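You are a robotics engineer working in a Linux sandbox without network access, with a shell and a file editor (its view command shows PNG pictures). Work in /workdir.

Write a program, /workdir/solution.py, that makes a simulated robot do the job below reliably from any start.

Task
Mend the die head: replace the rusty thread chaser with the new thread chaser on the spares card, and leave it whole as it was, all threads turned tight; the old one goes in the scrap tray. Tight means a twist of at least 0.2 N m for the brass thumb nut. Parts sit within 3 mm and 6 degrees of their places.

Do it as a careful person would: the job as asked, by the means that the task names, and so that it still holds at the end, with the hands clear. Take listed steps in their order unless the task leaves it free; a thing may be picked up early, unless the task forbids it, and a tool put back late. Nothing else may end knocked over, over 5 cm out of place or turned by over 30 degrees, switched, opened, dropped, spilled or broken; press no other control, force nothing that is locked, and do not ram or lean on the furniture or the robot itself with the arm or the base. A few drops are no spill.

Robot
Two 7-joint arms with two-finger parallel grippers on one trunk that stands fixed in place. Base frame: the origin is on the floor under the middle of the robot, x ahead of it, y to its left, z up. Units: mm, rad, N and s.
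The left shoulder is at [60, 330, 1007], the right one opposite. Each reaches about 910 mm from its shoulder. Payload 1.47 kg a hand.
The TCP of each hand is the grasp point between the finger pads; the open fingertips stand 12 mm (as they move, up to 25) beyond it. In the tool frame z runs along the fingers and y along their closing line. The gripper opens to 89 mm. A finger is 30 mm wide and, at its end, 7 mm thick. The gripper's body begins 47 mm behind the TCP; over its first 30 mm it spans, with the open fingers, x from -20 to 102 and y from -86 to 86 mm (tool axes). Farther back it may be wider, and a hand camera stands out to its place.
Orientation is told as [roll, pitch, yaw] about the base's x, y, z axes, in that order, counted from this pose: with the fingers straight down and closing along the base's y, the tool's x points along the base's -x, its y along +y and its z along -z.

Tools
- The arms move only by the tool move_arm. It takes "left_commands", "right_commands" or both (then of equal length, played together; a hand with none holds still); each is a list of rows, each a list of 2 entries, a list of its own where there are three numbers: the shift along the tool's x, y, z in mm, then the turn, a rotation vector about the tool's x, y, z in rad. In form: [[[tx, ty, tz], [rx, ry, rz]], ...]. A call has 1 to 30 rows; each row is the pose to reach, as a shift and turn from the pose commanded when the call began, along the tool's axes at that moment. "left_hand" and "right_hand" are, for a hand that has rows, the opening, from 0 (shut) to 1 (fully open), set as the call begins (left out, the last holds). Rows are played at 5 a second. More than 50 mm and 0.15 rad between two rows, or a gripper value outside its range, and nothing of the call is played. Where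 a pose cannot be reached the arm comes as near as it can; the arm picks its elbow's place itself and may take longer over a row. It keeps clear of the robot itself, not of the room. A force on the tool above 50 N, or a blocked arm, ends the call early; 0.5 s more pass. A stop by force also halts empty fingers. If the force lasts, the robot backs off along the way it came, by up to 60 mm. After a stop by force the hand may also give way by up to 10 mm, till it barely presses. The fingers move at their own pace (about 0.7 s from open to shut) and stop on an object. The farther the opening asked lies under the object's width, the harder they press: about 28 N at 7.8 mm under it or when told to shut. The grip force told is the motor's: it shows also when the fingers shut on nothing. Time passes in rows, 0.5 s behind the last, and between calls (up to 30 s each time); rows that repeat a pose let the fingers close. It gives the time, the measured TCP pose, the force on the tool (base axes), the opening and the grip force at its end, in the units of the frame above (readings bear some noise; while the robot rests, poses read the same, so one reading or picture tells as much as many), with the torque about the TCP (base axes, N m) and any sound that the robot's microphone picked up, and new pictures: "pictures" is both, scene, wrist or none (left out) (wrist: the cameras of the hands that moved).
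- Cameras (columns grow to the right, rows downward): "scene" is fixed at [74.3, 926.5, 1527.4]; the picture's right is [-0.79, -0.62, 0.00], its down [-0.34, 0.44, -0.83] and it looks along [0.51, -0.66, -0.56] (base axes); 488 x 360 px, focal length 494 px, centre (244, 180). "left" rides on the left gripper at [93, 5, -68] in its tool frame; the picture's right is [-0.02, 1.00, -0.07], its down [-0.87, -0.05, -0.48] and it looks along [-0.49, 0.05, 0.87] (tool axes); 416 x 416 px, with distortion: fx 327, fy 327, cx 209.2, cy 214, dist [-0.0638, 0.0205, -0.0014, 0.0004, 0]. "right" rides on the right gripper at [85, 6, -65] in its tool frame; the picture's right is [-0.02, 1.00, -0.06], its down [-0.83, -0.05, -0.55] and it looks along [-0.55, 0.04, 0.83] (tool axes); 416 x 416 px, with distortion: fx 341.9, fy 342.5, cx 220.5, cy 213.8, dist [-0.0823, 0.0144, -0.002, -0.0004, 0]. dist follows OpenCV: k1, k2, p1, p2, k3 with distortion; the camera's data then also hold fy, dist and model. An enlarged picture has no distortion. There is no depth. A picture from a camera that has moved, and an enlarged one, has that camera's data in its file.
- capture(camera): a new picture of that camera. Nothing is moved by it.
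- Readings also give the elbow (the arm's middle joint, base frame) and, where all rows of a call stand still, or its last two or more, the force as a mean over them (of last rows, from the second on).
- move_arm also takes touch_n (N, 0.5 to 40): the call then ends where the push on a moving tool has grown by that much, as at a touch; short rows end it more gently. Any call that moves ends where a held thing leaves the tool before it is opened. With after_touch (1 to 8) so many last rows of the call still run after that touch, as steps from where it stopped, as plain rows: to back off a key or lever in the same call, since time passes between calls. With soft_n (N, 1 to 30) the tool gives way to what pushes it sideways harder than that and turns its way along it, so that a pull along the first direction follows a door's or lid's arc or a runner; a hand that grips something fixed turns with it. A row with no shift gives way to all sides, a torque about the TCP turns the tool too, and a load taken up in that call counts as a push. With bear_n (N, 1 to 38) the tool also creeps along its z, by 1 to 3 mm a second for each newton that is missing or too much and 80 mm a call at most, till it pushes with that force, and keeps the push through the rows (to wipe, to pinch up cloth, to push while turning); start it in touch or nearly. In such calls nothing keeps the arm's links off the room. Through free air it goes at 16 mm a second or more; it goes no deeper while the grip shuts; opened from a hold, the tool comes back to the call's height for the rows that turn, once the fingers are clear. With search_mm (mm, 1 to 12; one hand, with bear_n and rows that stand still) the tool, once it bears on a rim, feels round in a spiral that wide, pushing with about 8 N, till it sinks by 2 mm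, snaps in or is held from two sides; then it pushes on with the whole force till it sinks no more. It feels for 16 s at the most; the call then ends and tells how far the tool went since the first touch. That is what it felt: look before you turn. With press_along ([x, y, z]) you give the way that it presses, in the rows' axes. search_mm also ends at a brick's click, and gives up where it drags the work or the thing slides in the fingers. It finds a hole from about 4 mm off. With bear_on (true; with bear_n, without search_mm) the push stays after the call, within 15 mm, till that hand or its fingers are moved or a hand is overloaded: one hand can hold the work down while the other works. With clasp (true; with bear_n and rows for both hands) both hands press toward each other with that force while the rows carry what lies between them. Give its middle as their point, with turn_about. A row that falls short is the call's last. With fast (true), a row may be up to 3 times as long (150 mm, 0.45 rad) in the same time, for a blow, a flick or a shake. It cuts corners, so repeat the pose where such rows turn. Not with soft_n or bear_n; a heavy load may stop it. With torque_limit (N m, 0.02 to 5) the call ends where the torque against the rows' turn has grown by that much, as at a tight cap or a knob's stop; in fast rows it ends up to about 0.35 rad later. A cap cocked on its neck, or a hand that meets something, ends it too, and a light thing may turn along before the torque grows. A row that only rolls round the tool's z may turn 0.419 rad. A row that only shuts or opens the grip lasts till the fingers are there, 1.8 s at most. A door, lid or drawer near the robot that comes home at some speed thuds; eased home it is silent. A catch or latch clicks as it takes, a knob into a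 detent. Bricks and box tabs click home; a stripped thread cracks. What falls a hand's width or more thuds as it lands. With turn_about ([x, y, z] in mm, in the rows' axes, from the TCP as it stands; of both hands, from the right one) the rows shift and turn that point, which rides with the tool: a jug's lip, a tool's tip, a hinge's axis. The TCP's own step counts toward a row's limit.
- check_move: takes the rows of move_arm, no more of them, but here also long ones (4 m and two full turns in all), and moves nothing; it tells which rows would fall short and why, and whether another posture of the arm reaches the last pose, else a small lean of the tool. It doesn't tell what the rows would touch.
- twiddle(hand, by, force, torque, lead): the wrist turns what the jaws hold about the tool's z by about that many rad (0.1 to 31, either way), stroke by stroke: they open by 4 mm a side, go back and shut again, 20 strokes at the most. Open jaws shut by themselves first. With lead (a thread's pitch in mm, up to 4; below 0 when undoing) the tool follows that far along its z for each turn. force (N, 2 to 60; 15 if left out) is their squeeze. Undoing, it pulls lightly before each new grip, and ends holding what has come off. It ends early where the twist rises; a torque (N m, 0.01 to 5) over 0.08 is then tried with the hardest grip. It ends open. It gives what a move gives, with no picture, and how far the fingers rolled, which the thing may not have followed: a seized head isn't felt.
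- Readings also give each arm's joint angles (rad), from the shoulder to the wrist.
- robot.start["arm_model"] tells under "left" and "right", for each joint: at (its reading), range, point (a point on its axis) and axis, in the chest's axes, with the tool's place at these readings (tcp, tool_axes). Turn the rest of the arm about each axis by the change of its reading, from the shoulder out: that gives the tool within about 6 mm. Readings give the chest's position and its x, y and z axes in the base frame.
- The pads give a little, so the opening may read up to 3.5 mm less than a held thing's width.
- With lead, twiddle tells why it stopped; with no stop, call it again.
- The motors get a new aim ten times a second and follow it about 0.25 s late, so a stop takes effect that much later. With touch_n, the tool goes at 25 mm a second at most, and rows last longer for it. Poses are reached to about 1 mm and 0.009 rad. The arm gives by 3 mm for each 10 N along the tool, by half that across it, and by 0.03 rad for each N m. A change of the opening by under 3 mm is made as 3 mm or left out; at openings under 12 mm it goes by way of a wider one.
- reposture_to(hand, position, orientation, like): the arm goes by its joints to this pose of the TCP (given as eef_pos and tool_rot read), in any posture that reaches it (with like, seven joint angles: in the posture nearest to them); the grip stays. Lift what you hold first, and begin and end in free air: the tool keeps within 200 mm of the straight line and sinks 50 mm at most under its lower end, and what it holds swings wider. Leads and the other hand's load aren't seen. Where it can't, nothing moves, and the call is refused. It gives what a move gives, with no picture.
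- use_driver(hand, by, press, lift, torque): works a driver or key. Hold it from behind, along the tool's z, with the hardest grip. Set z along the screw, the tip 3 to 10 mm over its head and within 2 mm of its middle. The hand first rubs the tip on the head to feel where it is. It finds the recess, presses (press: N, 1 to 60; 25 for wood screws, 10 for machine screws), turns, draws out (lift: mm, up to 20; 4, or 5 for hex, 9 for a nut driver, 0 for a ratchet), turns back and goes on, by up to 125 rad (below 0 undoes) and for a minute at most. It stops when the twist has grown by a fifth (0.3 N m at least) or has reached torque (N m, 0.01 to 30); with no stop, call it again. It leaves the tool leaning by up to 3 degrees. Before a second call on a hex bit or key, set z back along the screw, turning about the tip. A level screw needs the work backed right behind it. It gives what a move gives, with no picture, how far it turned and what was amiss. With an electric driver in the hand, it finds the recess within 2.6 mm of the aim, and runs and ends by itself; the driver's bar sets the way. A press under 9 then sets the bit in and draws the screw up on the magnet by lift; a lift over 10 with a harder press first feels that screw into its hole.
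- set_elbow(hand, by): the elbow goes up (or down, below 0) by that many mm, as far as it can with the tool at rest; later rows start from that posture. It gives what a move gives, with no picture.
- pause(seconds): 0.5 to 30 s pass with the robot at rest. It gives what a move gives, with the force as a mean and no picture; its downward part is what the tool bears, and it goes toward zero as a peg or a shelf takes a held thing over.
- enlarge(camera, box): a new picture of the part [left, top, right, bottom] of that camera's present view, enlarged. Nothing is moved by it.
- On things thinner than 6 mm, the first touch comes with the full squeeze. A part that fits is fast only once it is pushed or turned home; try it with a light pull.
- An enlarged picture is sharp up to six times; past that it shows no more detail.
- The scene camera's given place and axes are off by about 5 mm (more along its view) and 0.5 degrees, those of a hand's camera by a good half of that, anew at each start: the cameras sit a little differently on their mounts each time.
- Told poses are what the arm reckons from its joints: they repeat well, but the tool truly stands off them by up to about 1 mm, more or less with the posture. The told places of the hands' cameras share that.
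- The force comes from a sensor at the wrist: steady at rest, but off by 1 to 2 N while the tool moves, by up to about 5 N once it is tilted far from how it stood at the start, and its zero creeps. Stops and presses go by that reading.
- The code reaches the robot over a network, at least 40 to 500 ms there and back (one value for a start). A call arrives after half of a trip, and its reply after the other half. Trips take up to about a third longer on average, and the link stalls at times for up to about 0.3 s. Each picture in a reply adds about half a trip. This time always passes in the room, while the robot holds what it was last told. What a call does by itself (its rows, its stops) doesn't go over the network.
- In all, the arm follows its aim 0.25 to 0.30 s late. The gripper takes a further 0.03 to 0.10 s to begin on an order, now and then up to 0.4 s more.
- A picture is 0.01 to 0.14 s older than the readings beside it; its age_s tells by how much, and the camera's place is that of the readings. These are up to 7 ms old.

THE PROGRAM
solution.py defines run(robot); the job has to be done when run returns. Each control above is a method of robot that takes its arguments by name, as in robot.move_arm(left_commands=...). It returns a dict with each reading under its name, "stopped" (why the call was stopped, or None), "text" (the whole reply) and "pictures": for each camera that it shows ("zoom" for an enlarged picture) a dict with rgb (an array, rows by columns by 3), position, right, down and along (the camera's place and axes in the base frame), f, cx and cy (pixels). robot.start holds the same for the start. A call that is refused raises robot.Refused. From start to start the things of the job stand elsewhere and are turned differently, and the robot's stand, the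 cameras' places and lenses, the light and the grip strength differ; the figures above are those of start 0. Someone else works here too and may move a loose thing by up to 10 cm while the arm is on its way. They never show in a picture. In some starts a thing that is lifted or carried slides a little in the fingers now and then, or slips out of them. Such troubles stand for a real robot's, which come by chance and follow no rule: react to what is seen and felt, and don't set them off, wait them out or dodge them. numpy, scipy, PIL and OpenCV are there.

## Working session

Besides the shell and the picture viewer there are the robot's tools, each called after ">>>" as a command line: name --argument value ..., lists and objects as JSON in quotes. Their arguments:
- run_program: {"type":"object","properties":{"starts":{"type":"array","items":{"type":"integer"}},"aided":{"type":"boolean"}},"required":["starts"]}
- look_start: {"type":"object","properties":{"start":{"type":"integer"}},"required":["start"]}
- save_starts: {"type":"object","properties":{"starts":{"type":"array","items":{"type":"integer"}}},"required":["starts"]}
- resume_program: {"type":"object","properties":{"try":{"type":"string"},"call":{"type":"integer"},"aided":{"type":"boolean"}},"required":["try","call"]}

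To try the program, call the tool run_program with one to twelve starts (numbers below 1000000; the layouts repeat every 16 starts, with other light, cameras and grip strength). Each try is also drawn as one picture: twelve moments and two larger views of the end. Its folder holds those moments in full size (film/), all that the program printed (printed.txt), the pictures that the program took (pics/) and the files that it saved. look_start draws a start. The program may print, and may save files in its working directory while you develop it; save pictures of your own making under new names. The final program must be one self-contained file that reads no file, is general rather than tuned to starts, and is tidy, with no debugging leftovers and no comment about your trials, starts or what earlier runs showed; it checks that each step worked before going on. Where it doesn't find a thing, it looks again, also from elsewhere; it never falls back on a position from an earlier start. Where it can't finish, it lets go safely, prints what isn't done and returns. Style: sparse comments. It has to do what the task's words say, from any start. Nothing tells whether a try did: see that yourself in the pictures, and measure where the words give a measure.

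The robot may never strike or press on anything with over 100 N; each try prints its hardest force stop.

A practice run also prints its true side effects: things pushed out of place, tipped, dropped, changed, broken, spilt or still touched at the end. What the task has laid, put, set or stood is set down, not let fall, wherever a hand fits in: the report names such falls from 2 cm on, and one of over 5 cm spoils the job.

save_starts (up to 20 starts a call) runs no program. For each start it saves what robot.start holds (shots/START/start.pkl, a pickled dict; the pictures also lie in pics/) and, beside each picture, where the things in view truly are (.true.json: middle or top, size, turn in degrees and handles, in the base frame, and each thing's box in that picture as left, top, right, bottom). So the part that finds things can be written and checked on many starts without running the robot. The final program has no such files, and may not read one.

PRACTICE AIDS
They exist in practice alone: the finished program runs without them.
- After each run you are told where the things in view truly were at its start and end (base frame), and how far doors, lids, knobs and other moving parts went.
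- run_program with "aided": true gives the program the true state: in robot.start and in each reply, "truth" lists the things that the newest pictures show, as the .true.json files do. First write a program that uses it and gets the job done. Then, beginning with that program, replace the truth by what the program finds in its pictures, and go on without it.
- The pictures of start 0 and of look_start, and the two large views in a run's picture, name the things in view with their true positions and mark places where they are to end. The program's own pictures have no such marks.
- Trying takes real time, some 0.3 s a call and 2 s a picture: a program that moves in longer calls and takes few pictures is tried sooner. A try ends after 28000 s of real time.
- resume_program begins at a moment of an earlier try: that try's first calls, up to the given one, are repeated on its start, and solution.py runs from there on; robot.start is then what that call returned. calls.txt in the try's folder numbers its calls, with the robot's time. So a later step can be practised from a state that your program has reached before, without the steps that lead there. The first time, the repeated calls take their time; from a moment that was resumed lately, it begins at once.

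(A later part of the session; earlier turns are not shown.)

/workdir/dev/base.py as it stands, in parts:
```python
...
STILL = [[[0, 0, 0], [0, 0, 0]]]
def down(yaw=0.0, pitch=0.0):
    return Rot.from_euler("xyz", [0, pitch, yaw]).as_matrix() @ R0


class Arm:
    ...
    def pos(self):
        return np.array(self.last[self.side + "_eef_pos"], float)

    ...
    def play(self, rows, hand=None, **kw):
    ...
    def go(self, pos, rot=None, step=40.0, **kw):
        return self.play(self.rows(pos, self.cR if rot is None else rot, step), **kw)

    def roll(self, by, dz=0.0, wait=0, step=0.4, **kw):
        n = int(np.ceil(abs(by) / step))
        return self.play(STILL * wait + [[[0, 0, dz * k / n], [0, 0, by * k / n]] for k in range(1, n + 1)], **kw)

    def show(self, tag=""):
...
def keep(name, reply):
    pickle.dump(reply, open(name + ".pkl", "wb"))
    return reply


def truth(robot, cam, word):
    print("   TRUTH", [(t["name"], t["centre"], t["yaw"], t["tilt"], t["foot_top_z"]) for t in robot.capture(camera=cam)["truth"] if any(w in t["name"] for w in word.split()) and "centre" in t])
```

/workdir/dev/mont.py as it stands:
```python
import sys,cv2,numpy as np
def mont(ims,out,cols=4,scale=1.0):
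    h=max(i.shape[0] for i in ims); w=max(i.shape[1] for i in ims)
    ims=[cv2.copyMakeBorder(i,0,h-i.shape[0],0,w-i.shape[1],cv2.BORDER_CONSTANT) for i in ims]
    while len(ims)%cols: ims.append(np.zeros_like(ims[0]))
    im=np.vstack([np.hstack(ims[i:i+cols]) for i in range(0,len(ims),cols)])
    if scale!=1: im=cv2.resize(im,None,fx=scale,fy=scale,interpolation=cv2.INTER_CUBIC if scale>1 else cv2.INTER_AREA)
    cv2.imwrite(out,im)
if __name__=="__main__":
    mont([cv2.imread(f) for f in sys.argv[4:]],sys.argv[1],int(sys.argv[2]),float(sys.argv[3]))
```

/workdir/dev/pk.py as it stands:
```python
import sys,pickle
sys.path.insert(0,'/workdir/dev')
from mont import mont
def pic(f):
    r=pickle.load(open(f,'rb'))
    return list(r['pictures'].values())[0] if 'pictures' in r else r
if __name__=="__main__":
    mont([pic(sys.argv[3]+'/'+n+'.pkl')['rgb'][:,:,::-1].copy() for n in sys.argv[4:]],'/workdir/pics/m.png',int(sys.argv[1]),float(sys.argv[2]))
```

View /workdir/pics/m.png

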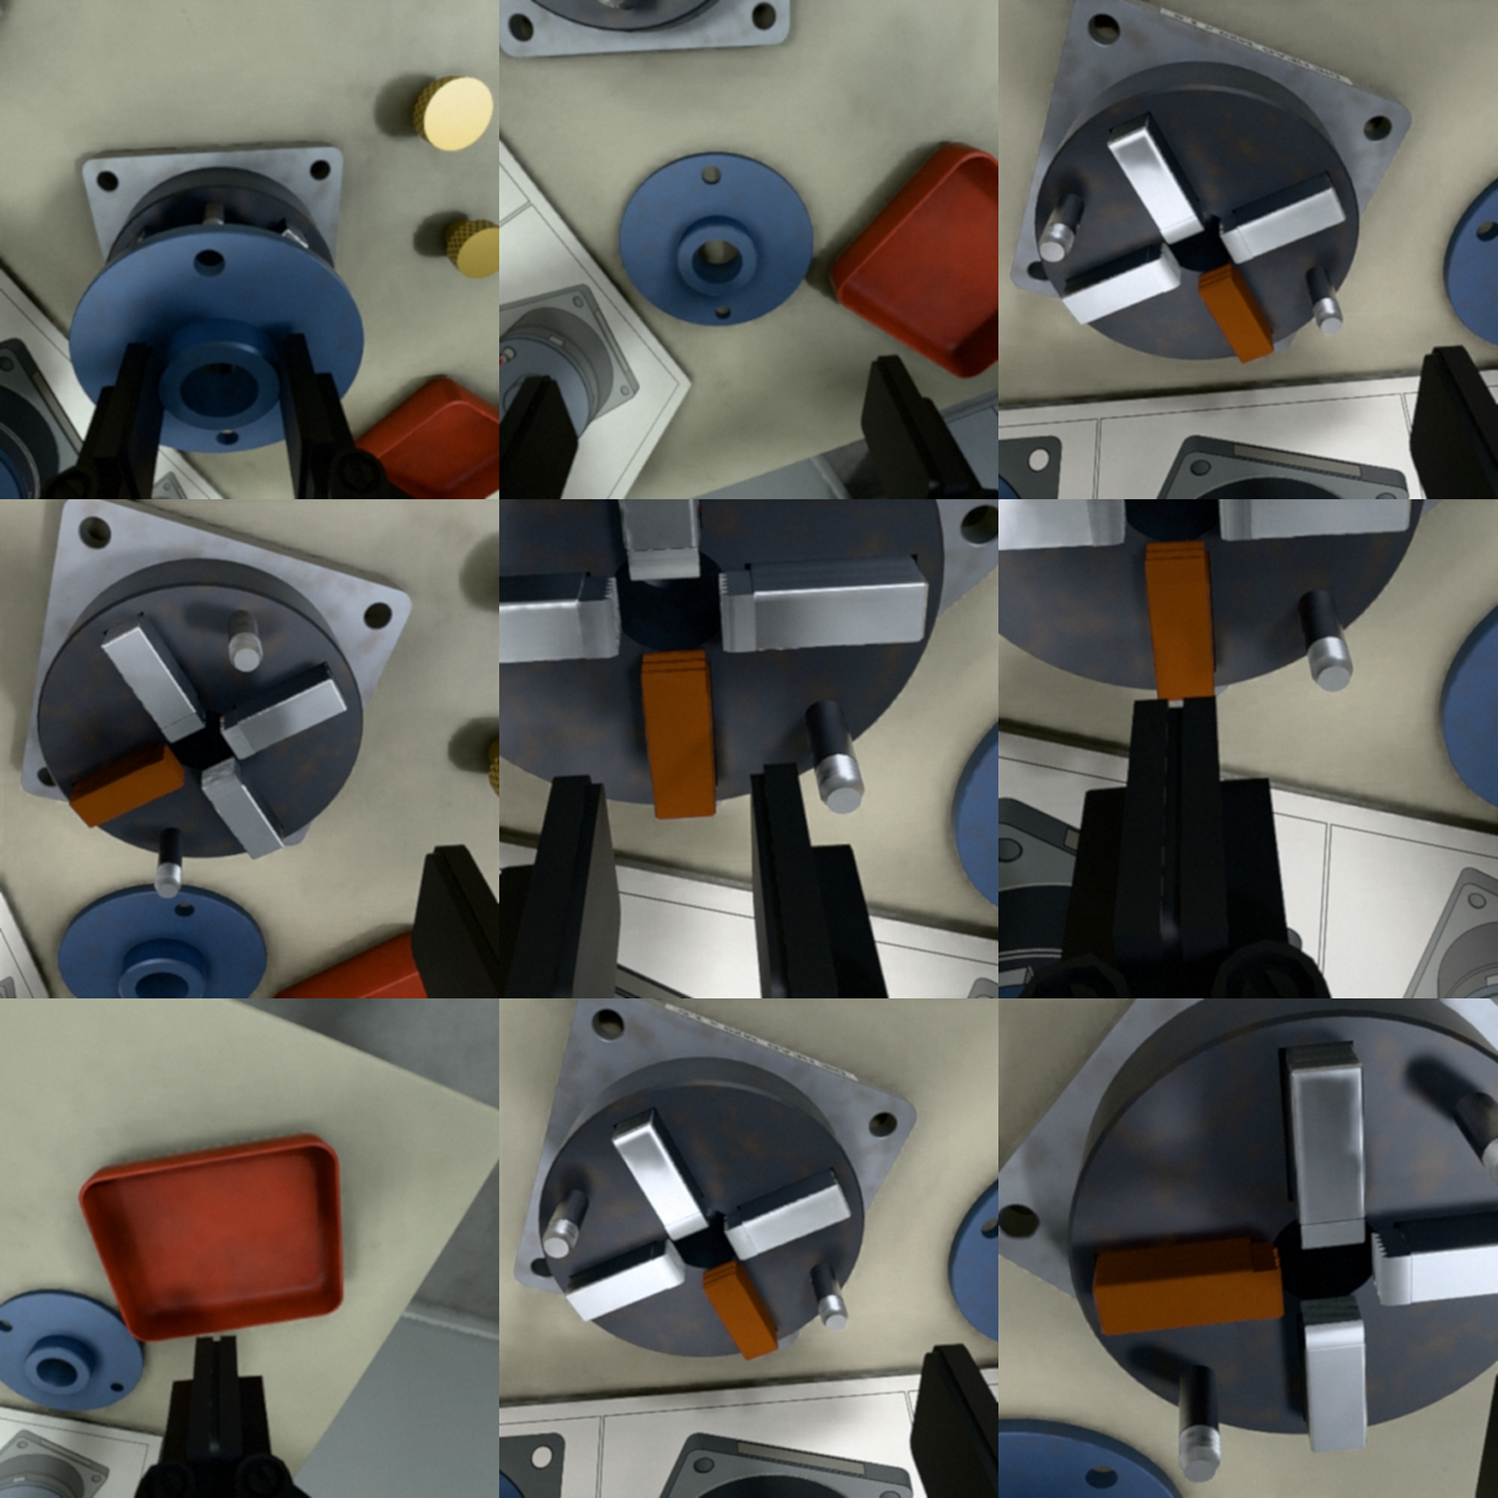

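```bash
cd /workdir && cat dev/base.py > solution.py; cat >> solution.py <<'EOF'


def zoom(robot, cam, p, half):
    c = robot.capture(camera=cam)["pictures"][cam]
    d = np.array(p) - c["position"]
    z = d @ c["along"]
    u, v, h = c["cx"] + c["f"] * d @ c["right"] / z, c["cy"] + c["f"] * d @ c["down"] / z, c["f"] * half / z
    u, v = np.clip([u, v], h, 415 - h)
    return robot.enlarge(camera=cam, box=[int(u - h), int(v - h), int(u + h), int(v + h)])


def run(robot):
    a = Arm(robot, "left")
    b = Arm(robot, "right")
    a.go([700.5, 97, 830], down(np.radians(22)), hand=0.185)
    a.go([700.5, 97, 801], step=2, touch_n=4); a.show()
    keep("at", robot.enlarge(camera="left", box=[110, 200, 310, 400]))
    b.go([640, 50, 830], down(np.radians(22), -0.75)) if False else None
    a.play(STILL, hand=0); a.show("grip")
    a.go(a.cp + [0, 0, 5], step=3); a.show("lift")
    R = a.cR
    p = a.cp.copy()
    for d in ([0, 1, 0], [0, -1, 0], [1, 0, 0], [-1, 0, 0]):
        for k in (1, 2):
            a.go(p + R @ d * k); print(d, k, np.round(R.T @ (a.pos - p), 1), np.round(R.T @ a.last["left_force"], 1))
        a.go(p)
    a.go(a.cp + [0, 0, 20], step=3); a.show("lift")
    keep("ch_held", robot.enlarge(camera="left", box=[110, 200, 310, 400]))
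    a.go([700, 97, 860])
    a.go([600, 60, 900], down(0.4))
    b.go([520, 20, 860], down(0.4, -0.95)); b.show()
    keep("f1", zoom(robot, "right", a.pos, 60))
    a.go([600, 60, 900], down(1.97))
    keep("f2", zoom(robot, "right", a.pos, 60))
    keep("f3", zoom(robot, "right", a.pos - [0, 0, 28], 24))
    b.go([400, -40, 900], down(0.4, -0.95)); b.show()
    keep("f4", robot.capture(camera="right"))
    b.go([440, -200, 1000], down(0))
    a.go([601, 297, 860], down(0.4))
    a.go([601, 297, 790])
    a.go([601, 297, 770], step=1.01, touch_n=3); a.show("set")
    a.play(STILL, hand=0.3)
    a.go([601, 297, 860])
    keep("tray", robot.capture(camera="left"))
    a.go([675, 87, 850], down(0), hand=1.0)
    keep("empty0", robot.enlarge(camera="left", box=[70, 100, 350, 380]))
    a.go([700, 97, 830], down(1.9))
    keep("empty1", robot.enlarge(camera="left", box=[110, 150, 310, 350]))
    truth(robot, "left", "chaser body")
EOF
```

```text
(no output)
```

>>> resume_program --try "007_start0" --call 265 --aided true

```text
start 0: the program ran to its end; ended at 397 s after 43 calls; force stops 0; side effects: none; picture: runs/008_start0/film.png
truly, at the start (base frame, mm): die head body middle [675.0, 87.0, 768.0], turned -113.0 degrees; thread chaser middle [651.0, 77.0, 774.0], turned -158.0 degrees; thread chaser middle [719.0, -46.0, 749.0], turned -174.0 degrees; die head cover middle [676.0, 87.0, 794.0], turned -112.0 degrees; brass thumb nut middle [691.0, 123.0, 805.0], turned 144.0 degrees; brass thumb nut middle [660.0, 51.0, 802.0], turned -113.0 degrees; scrap tray top [601.0, 297.0, 742.0], turned 119.0 degrees; scrap tray middle [601.0, 297.0, 750.0], turned 119.0 degrees; spares card middle [578.0, -103.0, 741.0], turned -126.0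 degrees
truly, at the end (base frame, mm): die head body middle [676.0, 87.0, 768.0], turned -113.0 degrees; thread chaser middle [651.0, 77.0, 774.0], turned -158.0 degrees; thread chaser middle [685.0, 62.0, 774.0], turned -68.0 degrees; thread chaser middle [719.0, -46.0, 749.0], turned -174.0 degrees; thread chaser middle [666.0, 111.0, 774.0], turned 112.0 degrees; die head cover middle [713.0, 230.0, 747.0], turned -112.0 degrees; brass thumb nut middle [560.0, 130.0, 750.0], turned 33.0 degrees; brass thumb nut middle [561.0, 61.0, 750.0], turned -165.0 degrees; rusty thread chaser middle [601.0, 297.0, 753.0], turned 23.0 degrees; scrap tray top [601.0, 297.0, 742.0], turned 119.0 degrees; leaflet middle [869.0, 104.0, 868.0], turned -89.0 degrees; scrap tray middle [601.0, 297.0, 750.0], turned 119.0 degrees; spares card middle [578.0, -103.0, 741.0], turned -126.0 degrees
 t 351.8 pos [700.4, 96.9, 800.9] err [-0.1 -0.1 -0.1] rot [0.002, 0.0, 0.382] F [0.1, -0.2, -0.1] M [0.02, 0.02, 0.0] w 16.4 g 0.0 q7 -1.95
grip t 353.0 pos [700.5, 96.8, 801.0] err [ 0.  -0.2  0. ] rot [0.002, 0.0, 0.382] F [0.0, -0.3, -0.4] M [0.06, -0.03, 0.0] w 11.5 g 27.6 q7 -1.95
lift t 354.0 pos [700.3, 96.7, 806.0] err [-0.2 -0.3  0. ] rot [0.002, 0.002, 0.38] F [-0.1, -0.4, -0.8] M [0.05, -0.01, 0.01] w 11.5 g 28.2 q7 -1.951
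[0, 1, 0] 1 [0.3 0.6 0.3] [-0.1 -1.   0.7]
[0, 1, 0] 2 [0.3 0.7 0.3] [ 0.6 -2.9  1. ]
[0, -1, 0] 1 [ 0.1 -0.3  0.7] [-0.2  2.5  0.2]
[0, -1, 0] 2 [ 0.1 -0.4  0.6] [1.2 4.8 0.9]
[1, 0, 0] 1 [ 0.5 -0.2 -0.2] [-1.2  0.2  0.8]
[1, 0, 0] 2 [ 0.7  0.1 -0.1] [-3.9 -0.1  0.7]
[-1, 0, 0] 1 [-0.3 -0.3  0.6] [ 0.2 -0.2  0.8]
[-1, 0, 0] 2 [-0.6 -0.4  0.6] [3.3 2.2 0. ]
lift t 366.0 pos [700.3, 96.7, 826.0] err [-0.2 -0.3  0. ] rot [0.002, 0.0, 0.381] F [0.0, -0.3, -1.0] M [0.03, 0.0, 0.0] w 11.5 g 27.9 q7 -1.955
 t 371.0 pos [520.7, 20.6, 859.3] err [ 0.7  0.6 -0.7] rot [-0.002, -0.951, 0.398] F [0.0, 0.2, 0.1] M [0.0, 0.03, -0.01] w 88.7 g 0.0 q7 -0.532
 t 376.8 pos [400.2, -40.4, 899.5] err [ 0.2 -0.4 -0.5] rot [-0.002, -0.951, 0.398] F [0.2, 0.4, 0.2] M [-0.02, 0.03, -0.03] w 88.7 g 0.0 q7 -0.651
set t 387.1 pos [601.2, 297.1, 779.0] err [0. 0. 0.] rot [-0.002, -0.002, 0.402] F [-0.1, -0.2, 0.0] M [0.0, -0.04, 0.01] w 11.5 g 28.1 q7 -1.918
     ["stopped in row 15 (left hand): the force on the tool changed by as much as was asked; the commanded pose now lies on the row's line, as far along as t"]
   TRUTH [('die head body', [676.0, 87.0, 768.0], -113.0, 0, [738.0, 799.0]), ('thread chaser', [651.0, 77.0, 774.0], -158.0, 0, [763.0, 785.0]), ('thread chaser', [685.0, 62.0, 774.0], -68.0, 0, [763.0, 785.0]), ('thread chaser', [719.0, -46.0, 749.0], -174.0, 0, [738.0, 759.0]), ('thread chaser', [666.0, 111.0, 774.0], 112.0, 0, [763.0, 785.0]), ('rusty thread chaser', [601.0, 297.0, 753.0], 23.0, 0, [742.0, 763.0])]
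```

```bash
cd /workdir; D=$(ls -d runs/* | tail -1); echo $D; tail -1 $D/calls.txt; head -4 $D/printed.txt; python3 dev/pk.py 3 1.2 $D at ch_held f1 f2 f3 f4 tray empty0 empty1
```

```text
runs/008_start0
308 396.9 s capture
 t 351.8 pos [700.4, 96.9, 800.9] err [-0.1 -0.1 -0.1] rot [0.002, 0.0, 0.382] F [0.1, -0.2, -0.1] M [0.02, 0.02, 0.0] w 16.4 g 0.0 q7 -1.95
grip t 353.0 pos [700.5, 96.8, 801.0] err [ 0.  -0.2  0. ] rot [0.002, 0.0, 0.382] F [0.0, -0.3, -0.4] M [0.06, -0.03, 0.0] w 11.5 g 27.6 q7 -1.95
lift t 354.0 pos [700.3, 96.7, 806.0] err [-0.2 -0.3  0. ] rot [0.002, 0.002, 0.38] F [-0.1, -0.4, -0.8] M [0.05, -0.01, 0.01] w 11.5 g 28.2 q7 -1.951
[0, 1, 0] 1 [0.3 0.6 0.3] [-0.1 -1.   0.7]
```

View /workdir/pics/m.png

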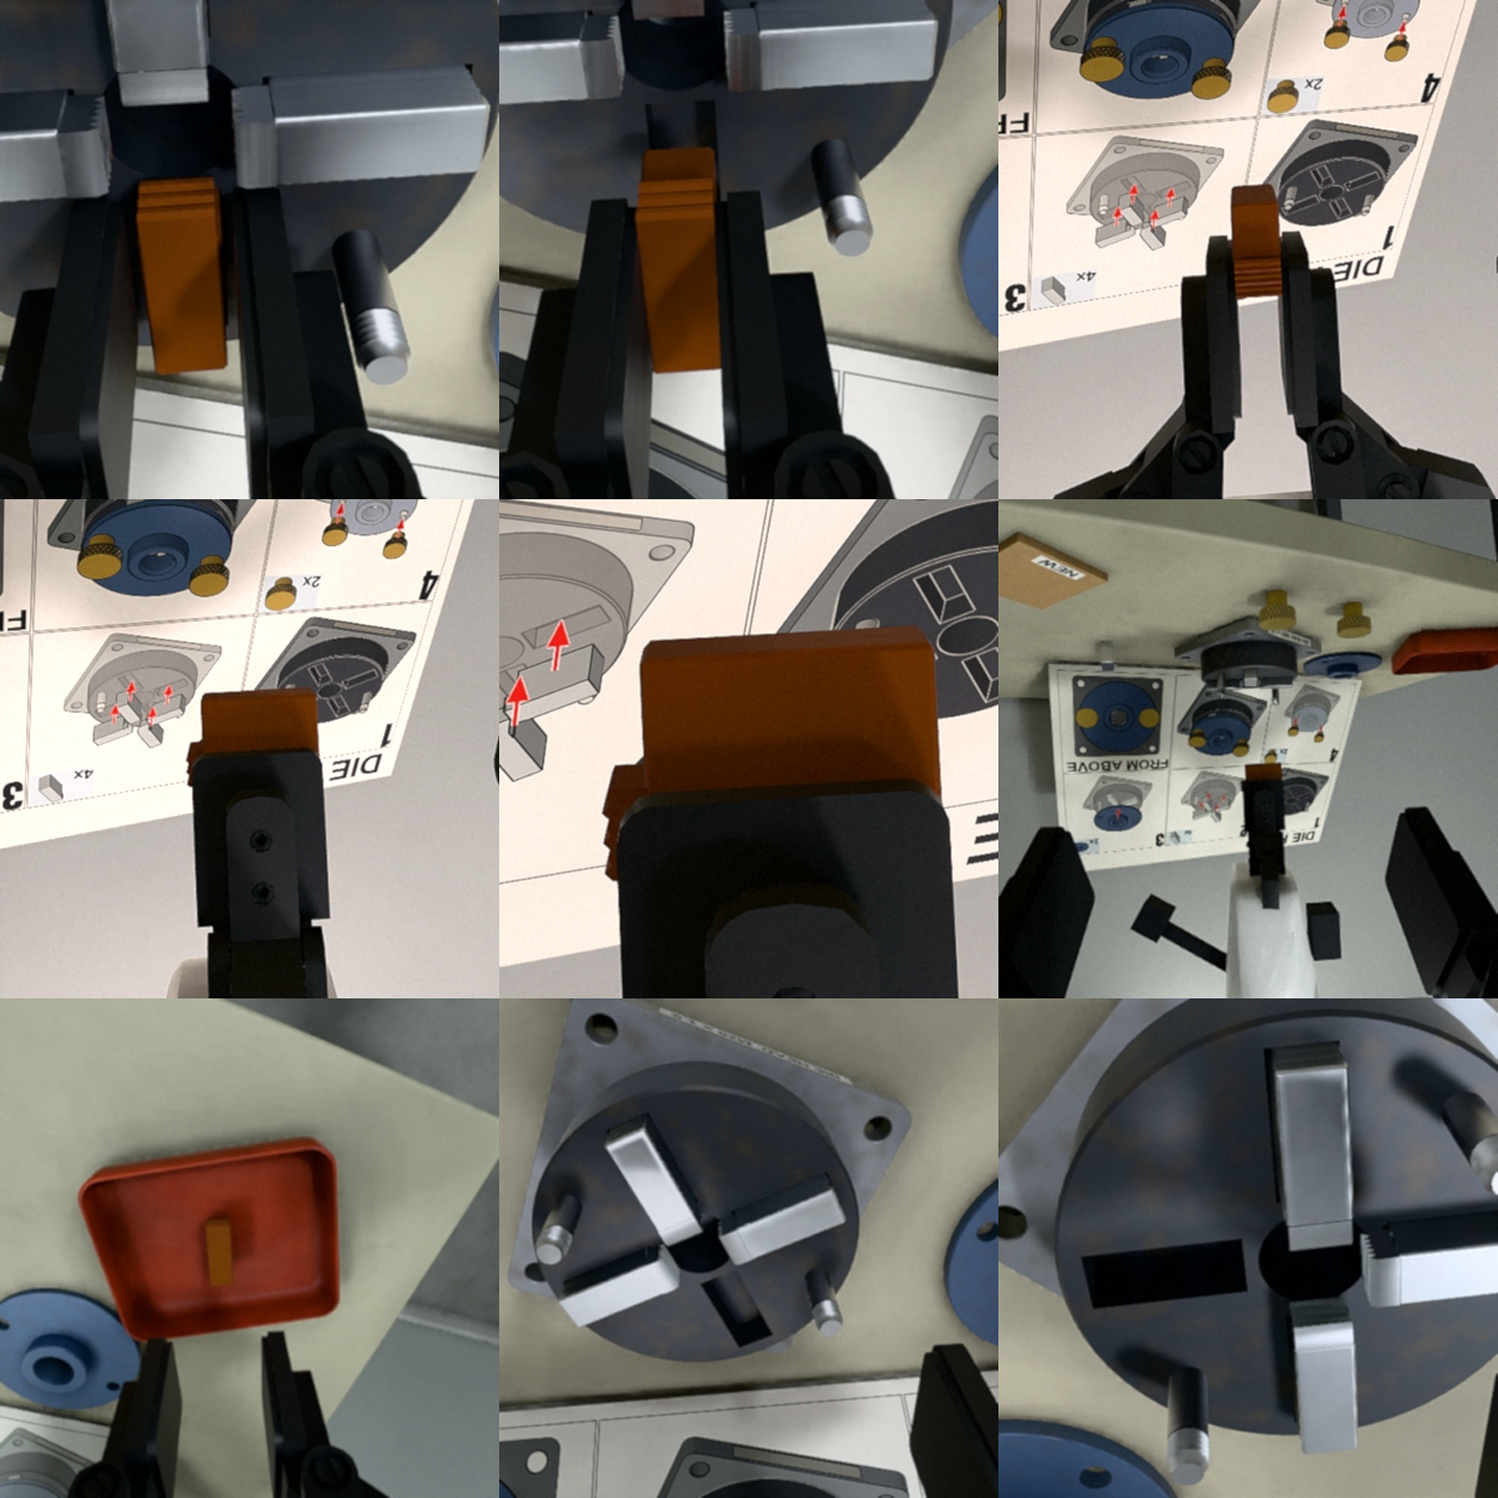

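>>> save_starts --starts '[16,17,18,19,31,32,1000,1001,5003,999999]'

```text
shots/16: start.pkl, pics/000_scene.true.json, pics/000_right.true.json, pics/000_left.true.json
shots/17: start.pkl, pics/000_scene.true.json, pics/000_right.true.json, pics/000_left.true.json
shots/18: start.pkl, pics/000_scene.true.json, pics/000_right.true.json, pics/000_left.true.json
shots/19: start.pkl, pics/000_scene.true.json, pics/000_right.true.json, pics/000_left.true.json
shots/31: start.pkl, pics/000_scene.true.json, pics/000_right.true.json, pics/000_left.true.json
shots/32: start.pkl, pics/000_scene.true.json, pics/000_right.true.json, pics/000_left.true.json
shots/1000: start.pkl, pics/000_scene.true.json, pics/000_right.true.json, pics/000_left.true.json
shots/1001: start.pkl, pics/000_scene.true.json, pics/000_right.true.json, pics/000_left.true.json
shots/5003: start.pkl, pics/000_scene.true.json, pics/000_right.true.json, pics/000_left.true.json
shots/999999: start.pkl, pics/000_scene.true.json, pics/000_right.true.json, pics/000_left.true.json
```

```bash
cd /workdir && python3 -c "
import json,glob,pickle
import numpy as np
from scipy.spatial.transform import Rotation as Rot
for i in [0,16,32,1,17,15,31,999999,9,1001]:
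    d={}
    for f in glob.glob(f'shots/{i}/pics/*.true.json'):
        j=json.load(open(f))
        for t in j['things']:
            if 'centre' in t: d[(t['name'],str(t['centre']))]=t
    print(i,' | '.join('%s %s %s %d'%(t['name'].split()[-1],[int(x) for x in t['centre']],int(t['size'][0]),t['yaw']) for k,t in sorted(d.items())))
for i in list(range(20)):
    s=pickle.load(open(f'shots/{i}/start.pkl','rb'))
    o=[]
    for h in ('left','right'):
        R=Rot.from_euler('xyz',s[h+'_tool_rot']).as_matrix()@np.diag([-1,1,-1.])
        p=s['pictures'][h]
        o.append('%s %s f%.0f q7 %.2f'%(np.round(R.T@(p['position']-s[h+'_eef_pos'])),np.round(R.T@p['along'],2),p['f'],s[h+'_joint angles'][6]))
    print(i,*o, np.round(s['left_tool_rot'],1),np.round(s['right_tool_rot'],1))
"
```

```text
0 nut [660, 51, 802] 27 -113 | nut [691, 123, 805] 27 144 | body [675, 87, 768] 110 -113 | cover [676, 87, 794] 98 -112 | tray [601, 297, 750] 117 119 | card [578, -103, 741] 60 -126 | chaser [651, 77, 774] 34 -158 | chaser [719, -46, 749] 34 -174
16 nut [691, 123, 805] 27 144 | body [675, 87, 768] 110 -113 | cover [676, 87, 794] 98 -112 | tray [601, 297, 750] 117 119 | card [578, -103, 741] 60 -126 | chaser [651, 77, 774] 34 -158 | chaser [666, 111, 774] 34 112 | chaser [719, -46, 749] 34 -174
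32 nut [660, 51, 802] 27 -113 | nut [691, 123, 805] 27 144 | body [675, 87, 768] 110 -113 | cover [676, 87, 794] 98 -112 | tray [601, 297, 750] 117 119 | card [578, -103, 741] 60 -126 | chaser [719, -46, 749] 34 -174
1 nut [649, 4, 808] 27 -33 | nut [693, 68, 808] 27 -17 | body [671, 36, 774] 108 -124 | cover [671, 36, 799] 96 -124 | tray [663, 190, 756] 118 -106 | card [609, -146, 747] 60 -99 | chaser [646, 31, 780] 34 -169 | chaser [654, -231, 754] 34 71 | chaser [666, 61, 780] 34 101
17 nut [649, 4, 808] 27 -33 | nut [693, 68, 808] 27 -17 | body [671, 36, 774] 108 -124 | cover [671, 36, 799] 96 -124 | tray [663, 190, 756] 118 -106 | card [609, -146, 747] 60 -99 | chaser [646, 31, 780] 34 -169 | chaser [654, -231, 754] 34 71
15 nut [609, 103, 792] 25 -118 | nut [643, 168, 793] 25 19 | body [626, 136, 760] 104 -118 | cover [626, 136, 784] 92 -118 | card [665, -92, 734] 60 -44 | chaser [812, -104, 741] 32 -145
31 nut [609, 103, 792] 25 -118 | nut [643, 168, 793] 25 19 | body [626, 136, 760] 104 -118 | cover [626, 136, 784] 92 -118 | tray [618, 353, 743] 120 -95 | card [665, -92, 734] 60 -44 | chaser [812, -104, 741] 32 -145
999999 nut [609, 103, 792] 25 -118 | nut [643, 168, 793] 25 19 | body [626, 136, 760] 104 -118 | cover [626, 136, 784] 92 -118 | leaflet [844, 157, 863] 417 -97 | chaser [619, 159, 765] 32 107 | tray [618, 353, 743] 120 -95 | card [665, -92, 734] 60 -44 | chaser [649, 143, 765] 32 17 | chaser [812, -104, 741] 32 -145
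9 nut [639, -16, 812] 27 123 | nut [712, 11, 811] 27 -160 | body [676, -2, 777] 109 -160 | cover [676, -3, 802] 97 -160 | tray [672, 239, 759] 119 18 | card [616, -165, 750] 60 -69 | chaser [652, 8, 783] 34 155 | chaser [676, -233, 757] 34 -156
1001 nut [639, -16, 812] 27 123 | nut [712, 11, 811] 27 -160 | body [676, -2, 777] 109 -160 | cover [676, -3, 802] 97 -160 | tray [672, 239, 759] 119 18 | card [616, -165, 750] 60 -69 | chaser [676, -233, 757] 34 -156
0 [ 93.   5. -67.] [-0.49  0.05  0.87] f327 q7 -2.44 [ 85.   5. -66.] [-0.55  0.04  0.83] f342 q7 -2.62 [-0.  0.  0.] [0. 0. 0.]
1 [ 89.  -5. -68.] [-0.47  0.06  0.88] f392 q7 -2.51 [ 92.   1. -70.] [-0.57 -0.06  0.82] f370 q7 -2.50 [0. 0. 0.] [-0.  0. -0.]
2 [ 91.   1. -66.] [-0.54  0.04  0.84] f366 q7 -2.68 [ 90.   2. -64.] [-0.58  0.04  0.82] f414 q7 -2.62 [ 0.  0. -0.] [0. 0. 0.]
3 [ 94.   1. -67.] [-0.53 -0.06  0.85] f397 q7 -2.58 [ 94.   4. -68.] [-0.48 -0.02  0.88] f341 q7 -2.60 [ 0. -0.  0.] [ 0. -0.  0.]
4 [ 86.  -5. -66.] [-0.58  0.06  0.81] f323 q7 -2.91 [ 90.   3. -67.] [-0.59 -0.03  0.81] f328 q7 -2.56 [0. 0. 0.] [0. 0. 0.]
5 [ 87.  -4. -67.] [-0.54  0.    0.84] f331 q7 -2.63 [ 83.   1. -65.] [-0.55 -0.04  0.83] f379 q7 -2.43 [ 0. -0.  0.] [-0.  0.  0.]
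6 [ 90.  -1. -68.] [-0.45  0.03  0.89] f406 q7 -2.63 [ 92.  -4. -69.] [-0.55  0.05  0.83] f336 q7 -2.68 [0. 0. 0.] [-0.  0.  0.]
7 [ 86.   5. -68.] [-0.54 -0.05  0.84] f353 q7 -2.41 [ 88.  -0. -65.] [-0.55  0.01  0.84] f360 q7 -2.61 [ 0. -0.  0.] [0. 0. 0.]
8 [ 85.  -4. -66.] [-0.49  0.05  0.87] f378 q7 2.05 [ 88.  -1. -68.] [-0.58 -0.05  0.81] f342 q7 -2.53 [-0.  0.  0.] [0. 0. 0.]
9 [ 94.   4. -69.] [-0.52  0.03  0.85] f415 q7 -2.50 [ 91.  -3. -66.] [-0.47  0.03  0.88] f327 q7 -2.62 [0. 0. 0.] [ 0.  0. -0.]
10 [ 86.  -7. -69.] [-0.54  0.    0.84] f352 q7 -2.51 [ 93.   5. -70.] [-0.52  0.    0.85] f345 q7 -2.45 [ 0. -0.  0.] [0. 0. 0.]
11 [ 84.   5. -65.] [-0.56  0.02  0.83] f392 q7 -2.51 [ 88.   2. -66.] [-0.5   0.01  0.87] f328 q7 -2.56 [0. 0. 0.] [0. 0. 0.]
12 [ 85.  -2. -68.] [-0.57  0.05  0.82] f341 q7 -2.94 [ 85.   5. -64.] [-0.46  0.05  0.89] f362 q7 -2.45 [ 0.  0. -0.] [0. 0. 0.]
13 [ 86.  -2. -68.] [-0.5   0.01  0.87] f402 q7 -2.51 [ 92.   4. -66.] [-0.46 -0.04  0.89] f416 q7 -2.46 [-0.  0.  0.] [0. 0. 0.]
14 [ 86.  -4. -65.] [-0.59 -0.03  0.81] f390 q7 -2.63 [ 88.   2. -67.] [-0.54  0.01  0.84] f358 q7 -2.50 [0. 0. 0.] [-0.  0.  0.]
15 [ 84.   5. -67.] [-0.56 -0.    0.83] f390 q7 2.12 [ 85.  -2. -68.] [-0.5  -0.03  0.87] f342 q7 -2.46 [ 0. -0. -0.] [0. 0. 0.]
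16 [ 85.   2. -66.] [-0.45  0.04  0.89] f332 q7 -2.44 [ 85.  -0. -68.] [-0.56  0.04  0.83] f403 q7 -2.61 [ 0. -0.  0.] [0. 0. 0.]
17 [ 91.   4. -67.] [-0.53  0.02  0.85] f377 q7 -2.49 [ 89.  -5. -64.] [-0.56  0.02  0.83] f421 q7 -2.44 [ 0. -0. -0.] [0. 0. 0.]
18 [ 92.  -5. -68.] [-0.48  0.01  0.88] f387 q7 -2.50 [ 85.   2. -65.] [-0.51 -0.06  0.86] f399 q7 -2.56 [0. 0. 0.] [0. 0. 0.]
19 [ 86.  -7. -66.] [-0.58  0.04  0.81] f366 q7 -2.71 [ 88.  -1. -67.] [-0.49  0.06  0.87] f391 q7 -2.46 [ 0.  0. -0.] [0. 0. 0.]
```

```bash
cd /workdir && cat dev/base.py > solution.py; cat >> solution.py <<'EOF'


def brief(a, tag):
    r = a.last
    print(tag, r["time_s"], r["left_eef_pos"], r["left_tool_rot"][2], r["left_force"], r["left_moment"][2], r["left_width"], (r["stopped"] or "")[:130],
          [l for l in r["text"].split("\n") if "sound" in l or "heard" in l])


def run(robot):
    a = Arm(robot, "left")
    y = np.radians(67)
    a.go([700, 97, 860], down(y), hand=0.6)
    a.go([712.5, 230, 830])
    a.go([712.5, 230, 771], step=5, touch_n=5)
    a.play(STILL, hand=0)
    a.go([712.5, 230, 843])
    a.go([675.5, 86.8, 843])
    a.go([675.5, 86.8, 814], step=1.01, touch_n=6); brief(a, "cover")
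    a.play(STILL, hand=0.55)
    a.go([675.5, 86.8, 850])
    a.go([560, 130, 850], down(0), hand=0.45)
    a.go([560, 130, 774], step=5, touch_n=5)
    a.play(STILL, hand=0)
    a.go([560, 130, 850])
    a.go([691, 123, 846], down(1.8))
    a.go([691, 123, 828], step=1.01, touch_n=3); brief(a, "nut on")
    keep("on", robot.enlarge(camera="left", box=[130, 220, 290, 380]))
    for k in range(22):
        z = a.pos[2]
        a.go([*a.cp[:2], z - 2], hand=0.0)
        a.roll(2.4, dz=0.5, step=0.4 if k < 13 else 0.1, torque_limit=0.3); brief(a, "turn %d" % k)
        if a.last["stopped"]:
            a.last = robot.pause(seconds=0.5); brief(a, "  rest")
            for j in range(3):
                a.roll(0.03); brief(a, "  more")
            break
        if k < 2:
            z = a.pos[2]
            a.go([*a.cp[:2], z + 3]); brief(a, "  pull")
            loose = a.pos[2] > z + 1.5
            a.go([*a.cp[:2], z])
        a.roll(-2.4, wait=1, hand=0.38)
        a.play(STILL, hand=0.0)
    a.play(STILL, hand=0.45)
    a.go(a.cp + [0, 0, 30])
    truth(robot, "left", "nut body cover")
EOF
```

```text
(no output)
```

>>> resume_program --try "008_start0" --call 308 --aided true

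```text
start 0: the program ran to its end; ended at 481 s after 53 calls; force stops 0; side effects: the hand isn't clear of head nut; picture: runs/010_start0/film.png
truly, at the start (base frame, mm): die head body middle [675.0, 87.0, 768.0], turned -113.0 degrees; thread chaser middle [651.0, 77.0, 774.0], turned -158.0 degrees; thread chaser middle [719.0, -46.0, 749.0], turned -174.0 degrees; die head cover middle [676.0, 87.0, 794.0], turned -112.0 degrees; brass thumb nut middle [691.0, 123.0, 805.0], turned 144.0 degrees; brass thumb nut middle [660.0, 51.0, 802.0], turned -113.0 degrees; scrap tray top [601.0, 297.0, 742.0], turned 119.0 degrees; scrap tray middle [601.0, 297.0, 750.0], turned 119.0 degrees; spares card middle [578.0, -103.0, 741.0], turned -126.0 degrees
truly, at the end (base frame, mm): die head body middle [674.0, 86.0, 768.0], turned -114.0 degrees; thread chaser middle [649.0, 77.0, 774.0], turned -159.0 degrees; thread chaser middle [683.0, 62.0, 774.0], turned -69.0 degrees; thread chaser middle [719.0, -46.0, 749.0], turned -174.0 degrees; thread chaser middle [665.0, 111.0, 774.0], turned 110.0 degrees; die head cover middle [673.0, 86.0, 794.0], turned -114.0 degrees; brass thumb nut middle [690.0, 122.0, 807.0], turned -49.0 degrees; brass thumb nut middle [561.0, 61.0, 750.0], turned -165.0 degrees; rusty thread chaser middle [601.0, 297.0, 753.0], turned 23.0 degrees; scrap tray top [601.0, 297.0, 742.0], turned 119.0 degrees; leaflet middle [869.0, 104.0, 868.0], turned -89.0 degrees; scrap tray middle [601.0, 297.0, 750.0], turned 119.0 degrees; spares card middle [578.0, -103.0, 741.0], turned -126.0 degrees
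cover 413.5 [676.1, 86.3, 820.8] 1.173 [-0.1, -0.4, -2.4] 0.02 39.2 stopped in row 27 (left hand): the force on the tool changed by as much as was asked; the commanded pose now lies on the row's lin []
nut on 430.7 [690.6, 122.0, 834.7] 1.796 [-0.2, -0.2, -0.2] 0.01 27.2 stopped in row 13 (left hand): the force on the tool changed by as much as was asked; the commanded pose now lies on the row's lin []
turn 0 433.5 [690.9, 122.9, 833.6] -0.604 [-0.4, -0.4, 2.1] 0.01 27.2  []
  pull 434.3 [691.1, 122.8, 836.2] -0.599 [-0.2, -0.3, -1.0] 0.01 27.2  []
turn 1 441.0 [690.1, 123.6, 833.1] -0.597 [-3.2, 2.2, 3.7] 0.04 27.2  []
  pull 441.8 [690.1, 123.5, 833.2] -0.597 [-2.3, 1.3, -5.1] 0.04 27.2  []
turn 2 448.9 [690.3, 123.5, 832.9] -0.597 [-3.5, 3.2, 3.1] 0.03 27.2  []
turn 3 455.2 [690.3, 123.6, 830.7] -0.598 [-4.1, 2.8, 3.0] 0.03 27.2  []
turn 4 461.7 [690.1, 123.8, 827.9] -0.596 [-5.0, 2.6, 3.8] 0.02 26.8  []
turn 5 468.4 [692.8, 122.1, 827.0] -0.597 [2.2, 0.9, 2.6] 0.02 26.8  []
turn 6 474.5 [695.7, 124.4, 822.6] 0.354 [4.5, -1.5, -0.2] 0.03 26.8 stopped in row 6 (left hand): the torque grew by the amount asked; the commanded pose is now the measured one []
  rest 475.6 [695.7, 124.4, 822.6] 0.354 [4.6, -1.7, -0.2] 0.03 26.8  []
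  more 476.4 [695.8, 124.3, 822.6] 0.325 [5.5, -2.3, -0.4] 0.06 26.8  []
  more 477.4 [695.8, 124.1, 822.6] 0.293 [7.9, -3.5, -0.5] 0.07 26.8  []
  more 478.3 [695.8, 123.9, 822.6] 0.265 [8.1, -4.1, -0.5] 0.07 26.8  []
   TRUTH [('die head body', [674.0, 86.0, 768.0], -114.0, 0, [738.0, 799.0]), ('die head cover', [673.0, 86.0, 794.0], -114.0, 0, [785.0, 803.0]), ('brass thumb nut', [690.0, 122.0, 807.0], -49.0, 0, [796.0, 819.0]), ('brass thumb nut', [561.0, 61.0, 750.0], -165.0, 0, [738.0, 761.0])]
```

```bash
cd /workdir; D=$(ls -d runs/* | tail -1); echo $D; tail -1 $D/calls.txt; head -8 $D/printed.txt
```

```text
runs/010_start0
361 481.4 s capture
cover 413.5 [676.1, 86.3, 820.8] 1.173 [-0.1, -0.4, -2.4] 0.02 39.2 stopped in row 27 (left hand): the force on the tool changed by as much as was asked; the commanded pose now lies on the row's lin []
nut on 430.7 [690.6, 122.0, 834.7] 1.796 [-0.2, -0.2, -0.2] 0.01 27.2 stopped in row 13 (left hand): the force on the tool changed by as much as was asked; the commanded pose now lies on the row's lin []
turn 0 433.5 [690.9, 122.9, 833.6] -0.604 [-0.4, -0.4, 2.1] 0.01 27.2  []
  pull 434.3 [691.1, 122.8, 836.2] -0.599 [-0.2, -0.3, -1.0] 0.01 27.2  []
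turn 1 441.0 [690.1, 123.6, 833.1] -0.597 [-3.2, 2.2, 3.7] 0.04 27.2  []
  pull 441.8 [690.1, 123.5, 833.2] -0.597 [-2.3, 1.3, -5.1] 0.04 27.2  []
turn 2 448.9 [690.3, 123.5, 832.9] -0.597 [-3.5, 3.2, 3.1] 0.03 27.2  []
turn 3 455.2 [690.3, 123.6, 830.7] -0.598 [-4.1, 2.8, 3.0] 0.03 27.2  []
```

```bash
cd /workdir && cat dev/base.py > solution.py; cat >> solution.py <<'EOF'


def brief(a, tag):
    r = a.last
    print(tag, r["time_s"], r["left_eef_pos"], r["left_tool_rot"][2], r["left_force"], r["left_moment"][2], r["left_width"], (r["stopped"] or "")[:60],
          [l for l in r["text"].split("\n") if "sound" in l or "heard" in l])


def run(robot):
    a = Arm(robot, "left")
    a.go([689.7, 122, 850], down(1.8), hand=0.38)
    a.go([689.7, 122, 832], step=5)
    for k in range(22):
        a.play(STILL, hand=0.0)
        a.roll(2.4, dz=0.48, step=0.4 if k < 8 else 0.1, torque_limit=0.15); brief(a, "turn %d" % k)
        if a.last["stopped"]:
            truth(robot, "left", "nut body")
            for j in range(8):
                a.roll(0.03); brief(a, "  more")
                if abs(a.last["left_moment"][2]) > 0.7:
                    break
            truth(robot, "left", "nut body")
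            break
        a.roll(-2.4, wait=1, hand=0.38)
    a.play(STILL, hand=0.45)
    a.go(a.cp + [0, 0, 60])
EOF
```

```text
(no output)
```

>>> resume_program --try "010_start0" --call 361 --aided true

```text
start 0: the program ran to its end; ended at 580 s after 52 calls; force stops 0; side effects: none; picture: runs/011_start0/film.png
truly, at the start (base frame, mm): die head body middle [675.0, 87.0, 768.0], turned -113.0 degrees; thread chaser middle [651.0, 77.0, 774.0], turned -158.0 degrees; thread chaser middle [719.0, -46.0, 749.0], turned -174.0 degrees; die head cover middle [676.0, 87.0, 794.0], turned -112.0 degrees; brass thumb nut middle [691.0, 123.0, 805.0], turned 144.0 degrees; brass thumb nut middle [660.0, 51.0, 802.0], turned -113.0 degrees; scrap tray top [601.0, 297.0, 742.0], turned 119.0 degrees; scrap tray middle [601.0, 297.0, 750.0], turned 119.0 degrees; spares card middle [578.0, -103.0, 741.0], turned -126.0 degrees
truly, at the end (base frame, mm): die head body middle [674.0, 86.0, 768.0], turned -114.0 degrees; thread chaser middle [649.0, 77.0, 774.0], turned -160.0 degrees; thread chaser middle [683.0, 62.0, 774.0], turned -69.0 degrees; thread chaser middle [719.0, -46.0, 749.0], turned -174.0 degrees; die head cover middle [674.0, 87.0, 794.0], turned -114.0 degrees; brass thumb nut middle [690.0, 122.0, 801.0], turned -12.0 degrees; brass thumb nut middle [561.0, 61.0, 750.0], turned -165.0 degrees; rusty thread chaser middle [601.0, 297.0, 753.0], turned 23.0 degrees; scrap tray top [601.0, 297.0, 742.0], turned 119.0 degrees; leaflet middle [869.0, 104.0, 868.0], turned -89.0 degrees; scrap tray middle [601.0, 297.0, 750.0], turned 119.0 degrees; spares card middle [578.0, -103.0, 741.0], turned -126.0 degrees
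turn 0 489.5 [689.2, 122.9, 832.6] -0.607 [-2.2, 2.4, 0.1] 0.03 27.2  []
turn 1 494.5 [689.3, 122.9, 832.1] -0.609 [-4.8, 3.2, 0.6] 0.04 27.2  []
turn 2 500.0 [688.9, 123.0, 831.8] -0.606 [-4.7, 4.0, 0.9] 0.02 26.8  []
turn 3 505.6 [689.3, 122.8, 830.7] -0.608 [-1.2, 2.0, -0.3] 0.04 27.2  []
turn 4 510.8 [689.4, 122.9, 830.7] -0.611 [-4.5, 3.9, 0.7] 0.03 27.2  []
turn 5 516.7 [689.5, 122.9, 830.2] -0.609 [-3.1, 2.2, 0.3] 0.02 27.2  []
turn 6 521.8 [689.2, 122.9, 829.4] -0.609 [-4.9, 3.7, 0.8] 0.03 27.2  []
turn 7 527.8 [689.2, 122.8, 829.5] -0.611 [-3.4, 3.1, 1.3] 0.03 27.2  []
turn 8 537.1 [689.5, 122.7, 828.9] -0.602 [-1.2, 2.4, -0.2] 0.03 27.2  []
turn 9 546.0 [689.6, 122.8, 828.0] -0.602 [-0.9, 2.5, -0.3] 0.02 27.2  []
turn 10 555.0 [689.4, 122.7, 827.7] -0.604 [-0.9, 2.4, -0.4] 0.05 26.8  []
turn 11 563.6 [689.7, 122.7, 826.9] -0.605 [-0.6, 2.5, -0.5] 0.03 26.8  []
turn 12 571.2 [689.2, 122.3, 827.0] 0.075 [0.0, 0.5, -0.6] -0.03 27.2 stopped in row 18 (left hand): the torque grew by the amount []
   TRUTH [('die head body', [674.0, 86.0, 768.0], -114.0, 0, [738.0, 799.0]), ('brass thumb nut', [690.0, 122.0, 801.0], 0.0, 0, [790.0, 813.0]), ('brass thumb nut', [561.0, 61.0, 750.0], -165.0, 0, [738.0, 761.0])]
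  more 572.2 [689.2, 122.3, 827.0] 0.054 [-0.2, -0.2, -0.6] 0.05 27.2  []
  more 573.0 [689.2, 122.4, 827.0] 0.021 [-0.1, 0.0, -0.5] 0.06 27.2  []
  more 573.8 [689.3, 122.4, 827.0] -0.003 [0.2, -0.2, -0.4] 0.06 27.2  []
  more 574.6 [689.3, 122.4, 827.0] -0.033 [0.1, -0.1, -0.6] 0.06 27.2  []
  more 575.5 [689.3, 122.5, 827.0] -0.066 [0.3, -0.3, -0.3] 0.08 27.2  []
  more 576.3 [689.3, 122.5, 827.0] -0.092 [0.8, 0.4, -0.2] 0.15 27.2  []
  more 577.1 [689.2, 122.5, 827.0] -0.127 [0.9, -0.4, -0.4] 0.13 27.2  []
  more 577.9 [689.3, 122.6, 827.1] -0.15 [0.6, 0.0, -0.4] 0.11 27.2  []
   TRUTH [('die head body', [674.0, 86.0, 768.0], -114.0, 0, [738.0, 799.0]), ('brass thumb nut', [690.0, 122.0, 801.0], -12.0, 0, [790.0, 813.0]), ('brass thumb nut', [561.0, 61.0, 750.0], -165.0, 0, [738.0, 761.0])]
```

```bash
cd /workdir && tail -4 runs/011_start0/calls.txt; python3 - <<'EOF'
s=open('/workdir/solution.py').read()
s=s[:s.index('def run(robot)')]+'''def run(robot):
    a = Arm(robot, "left")
    for j in range(30):
        a.roll(0.06); brief(a, "  more")
        if j % 10 == 9:
            truth(robot, "left", "nut body")
        if abs(a.last["left_moment"][2]) > 0.9:
            break
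    truth(robot, "left", "nut body")
    a.play(STILL, hand=0.45)
    a.go(a.cp + [0, 0, 60])
'''
open('/workdir/solution.py','w').write(s)
EOF
```

```text
410 577.9 s move_arm
411 578.0 s capture
412 579.1 s move_arm
413 580.1 s move_arm
```

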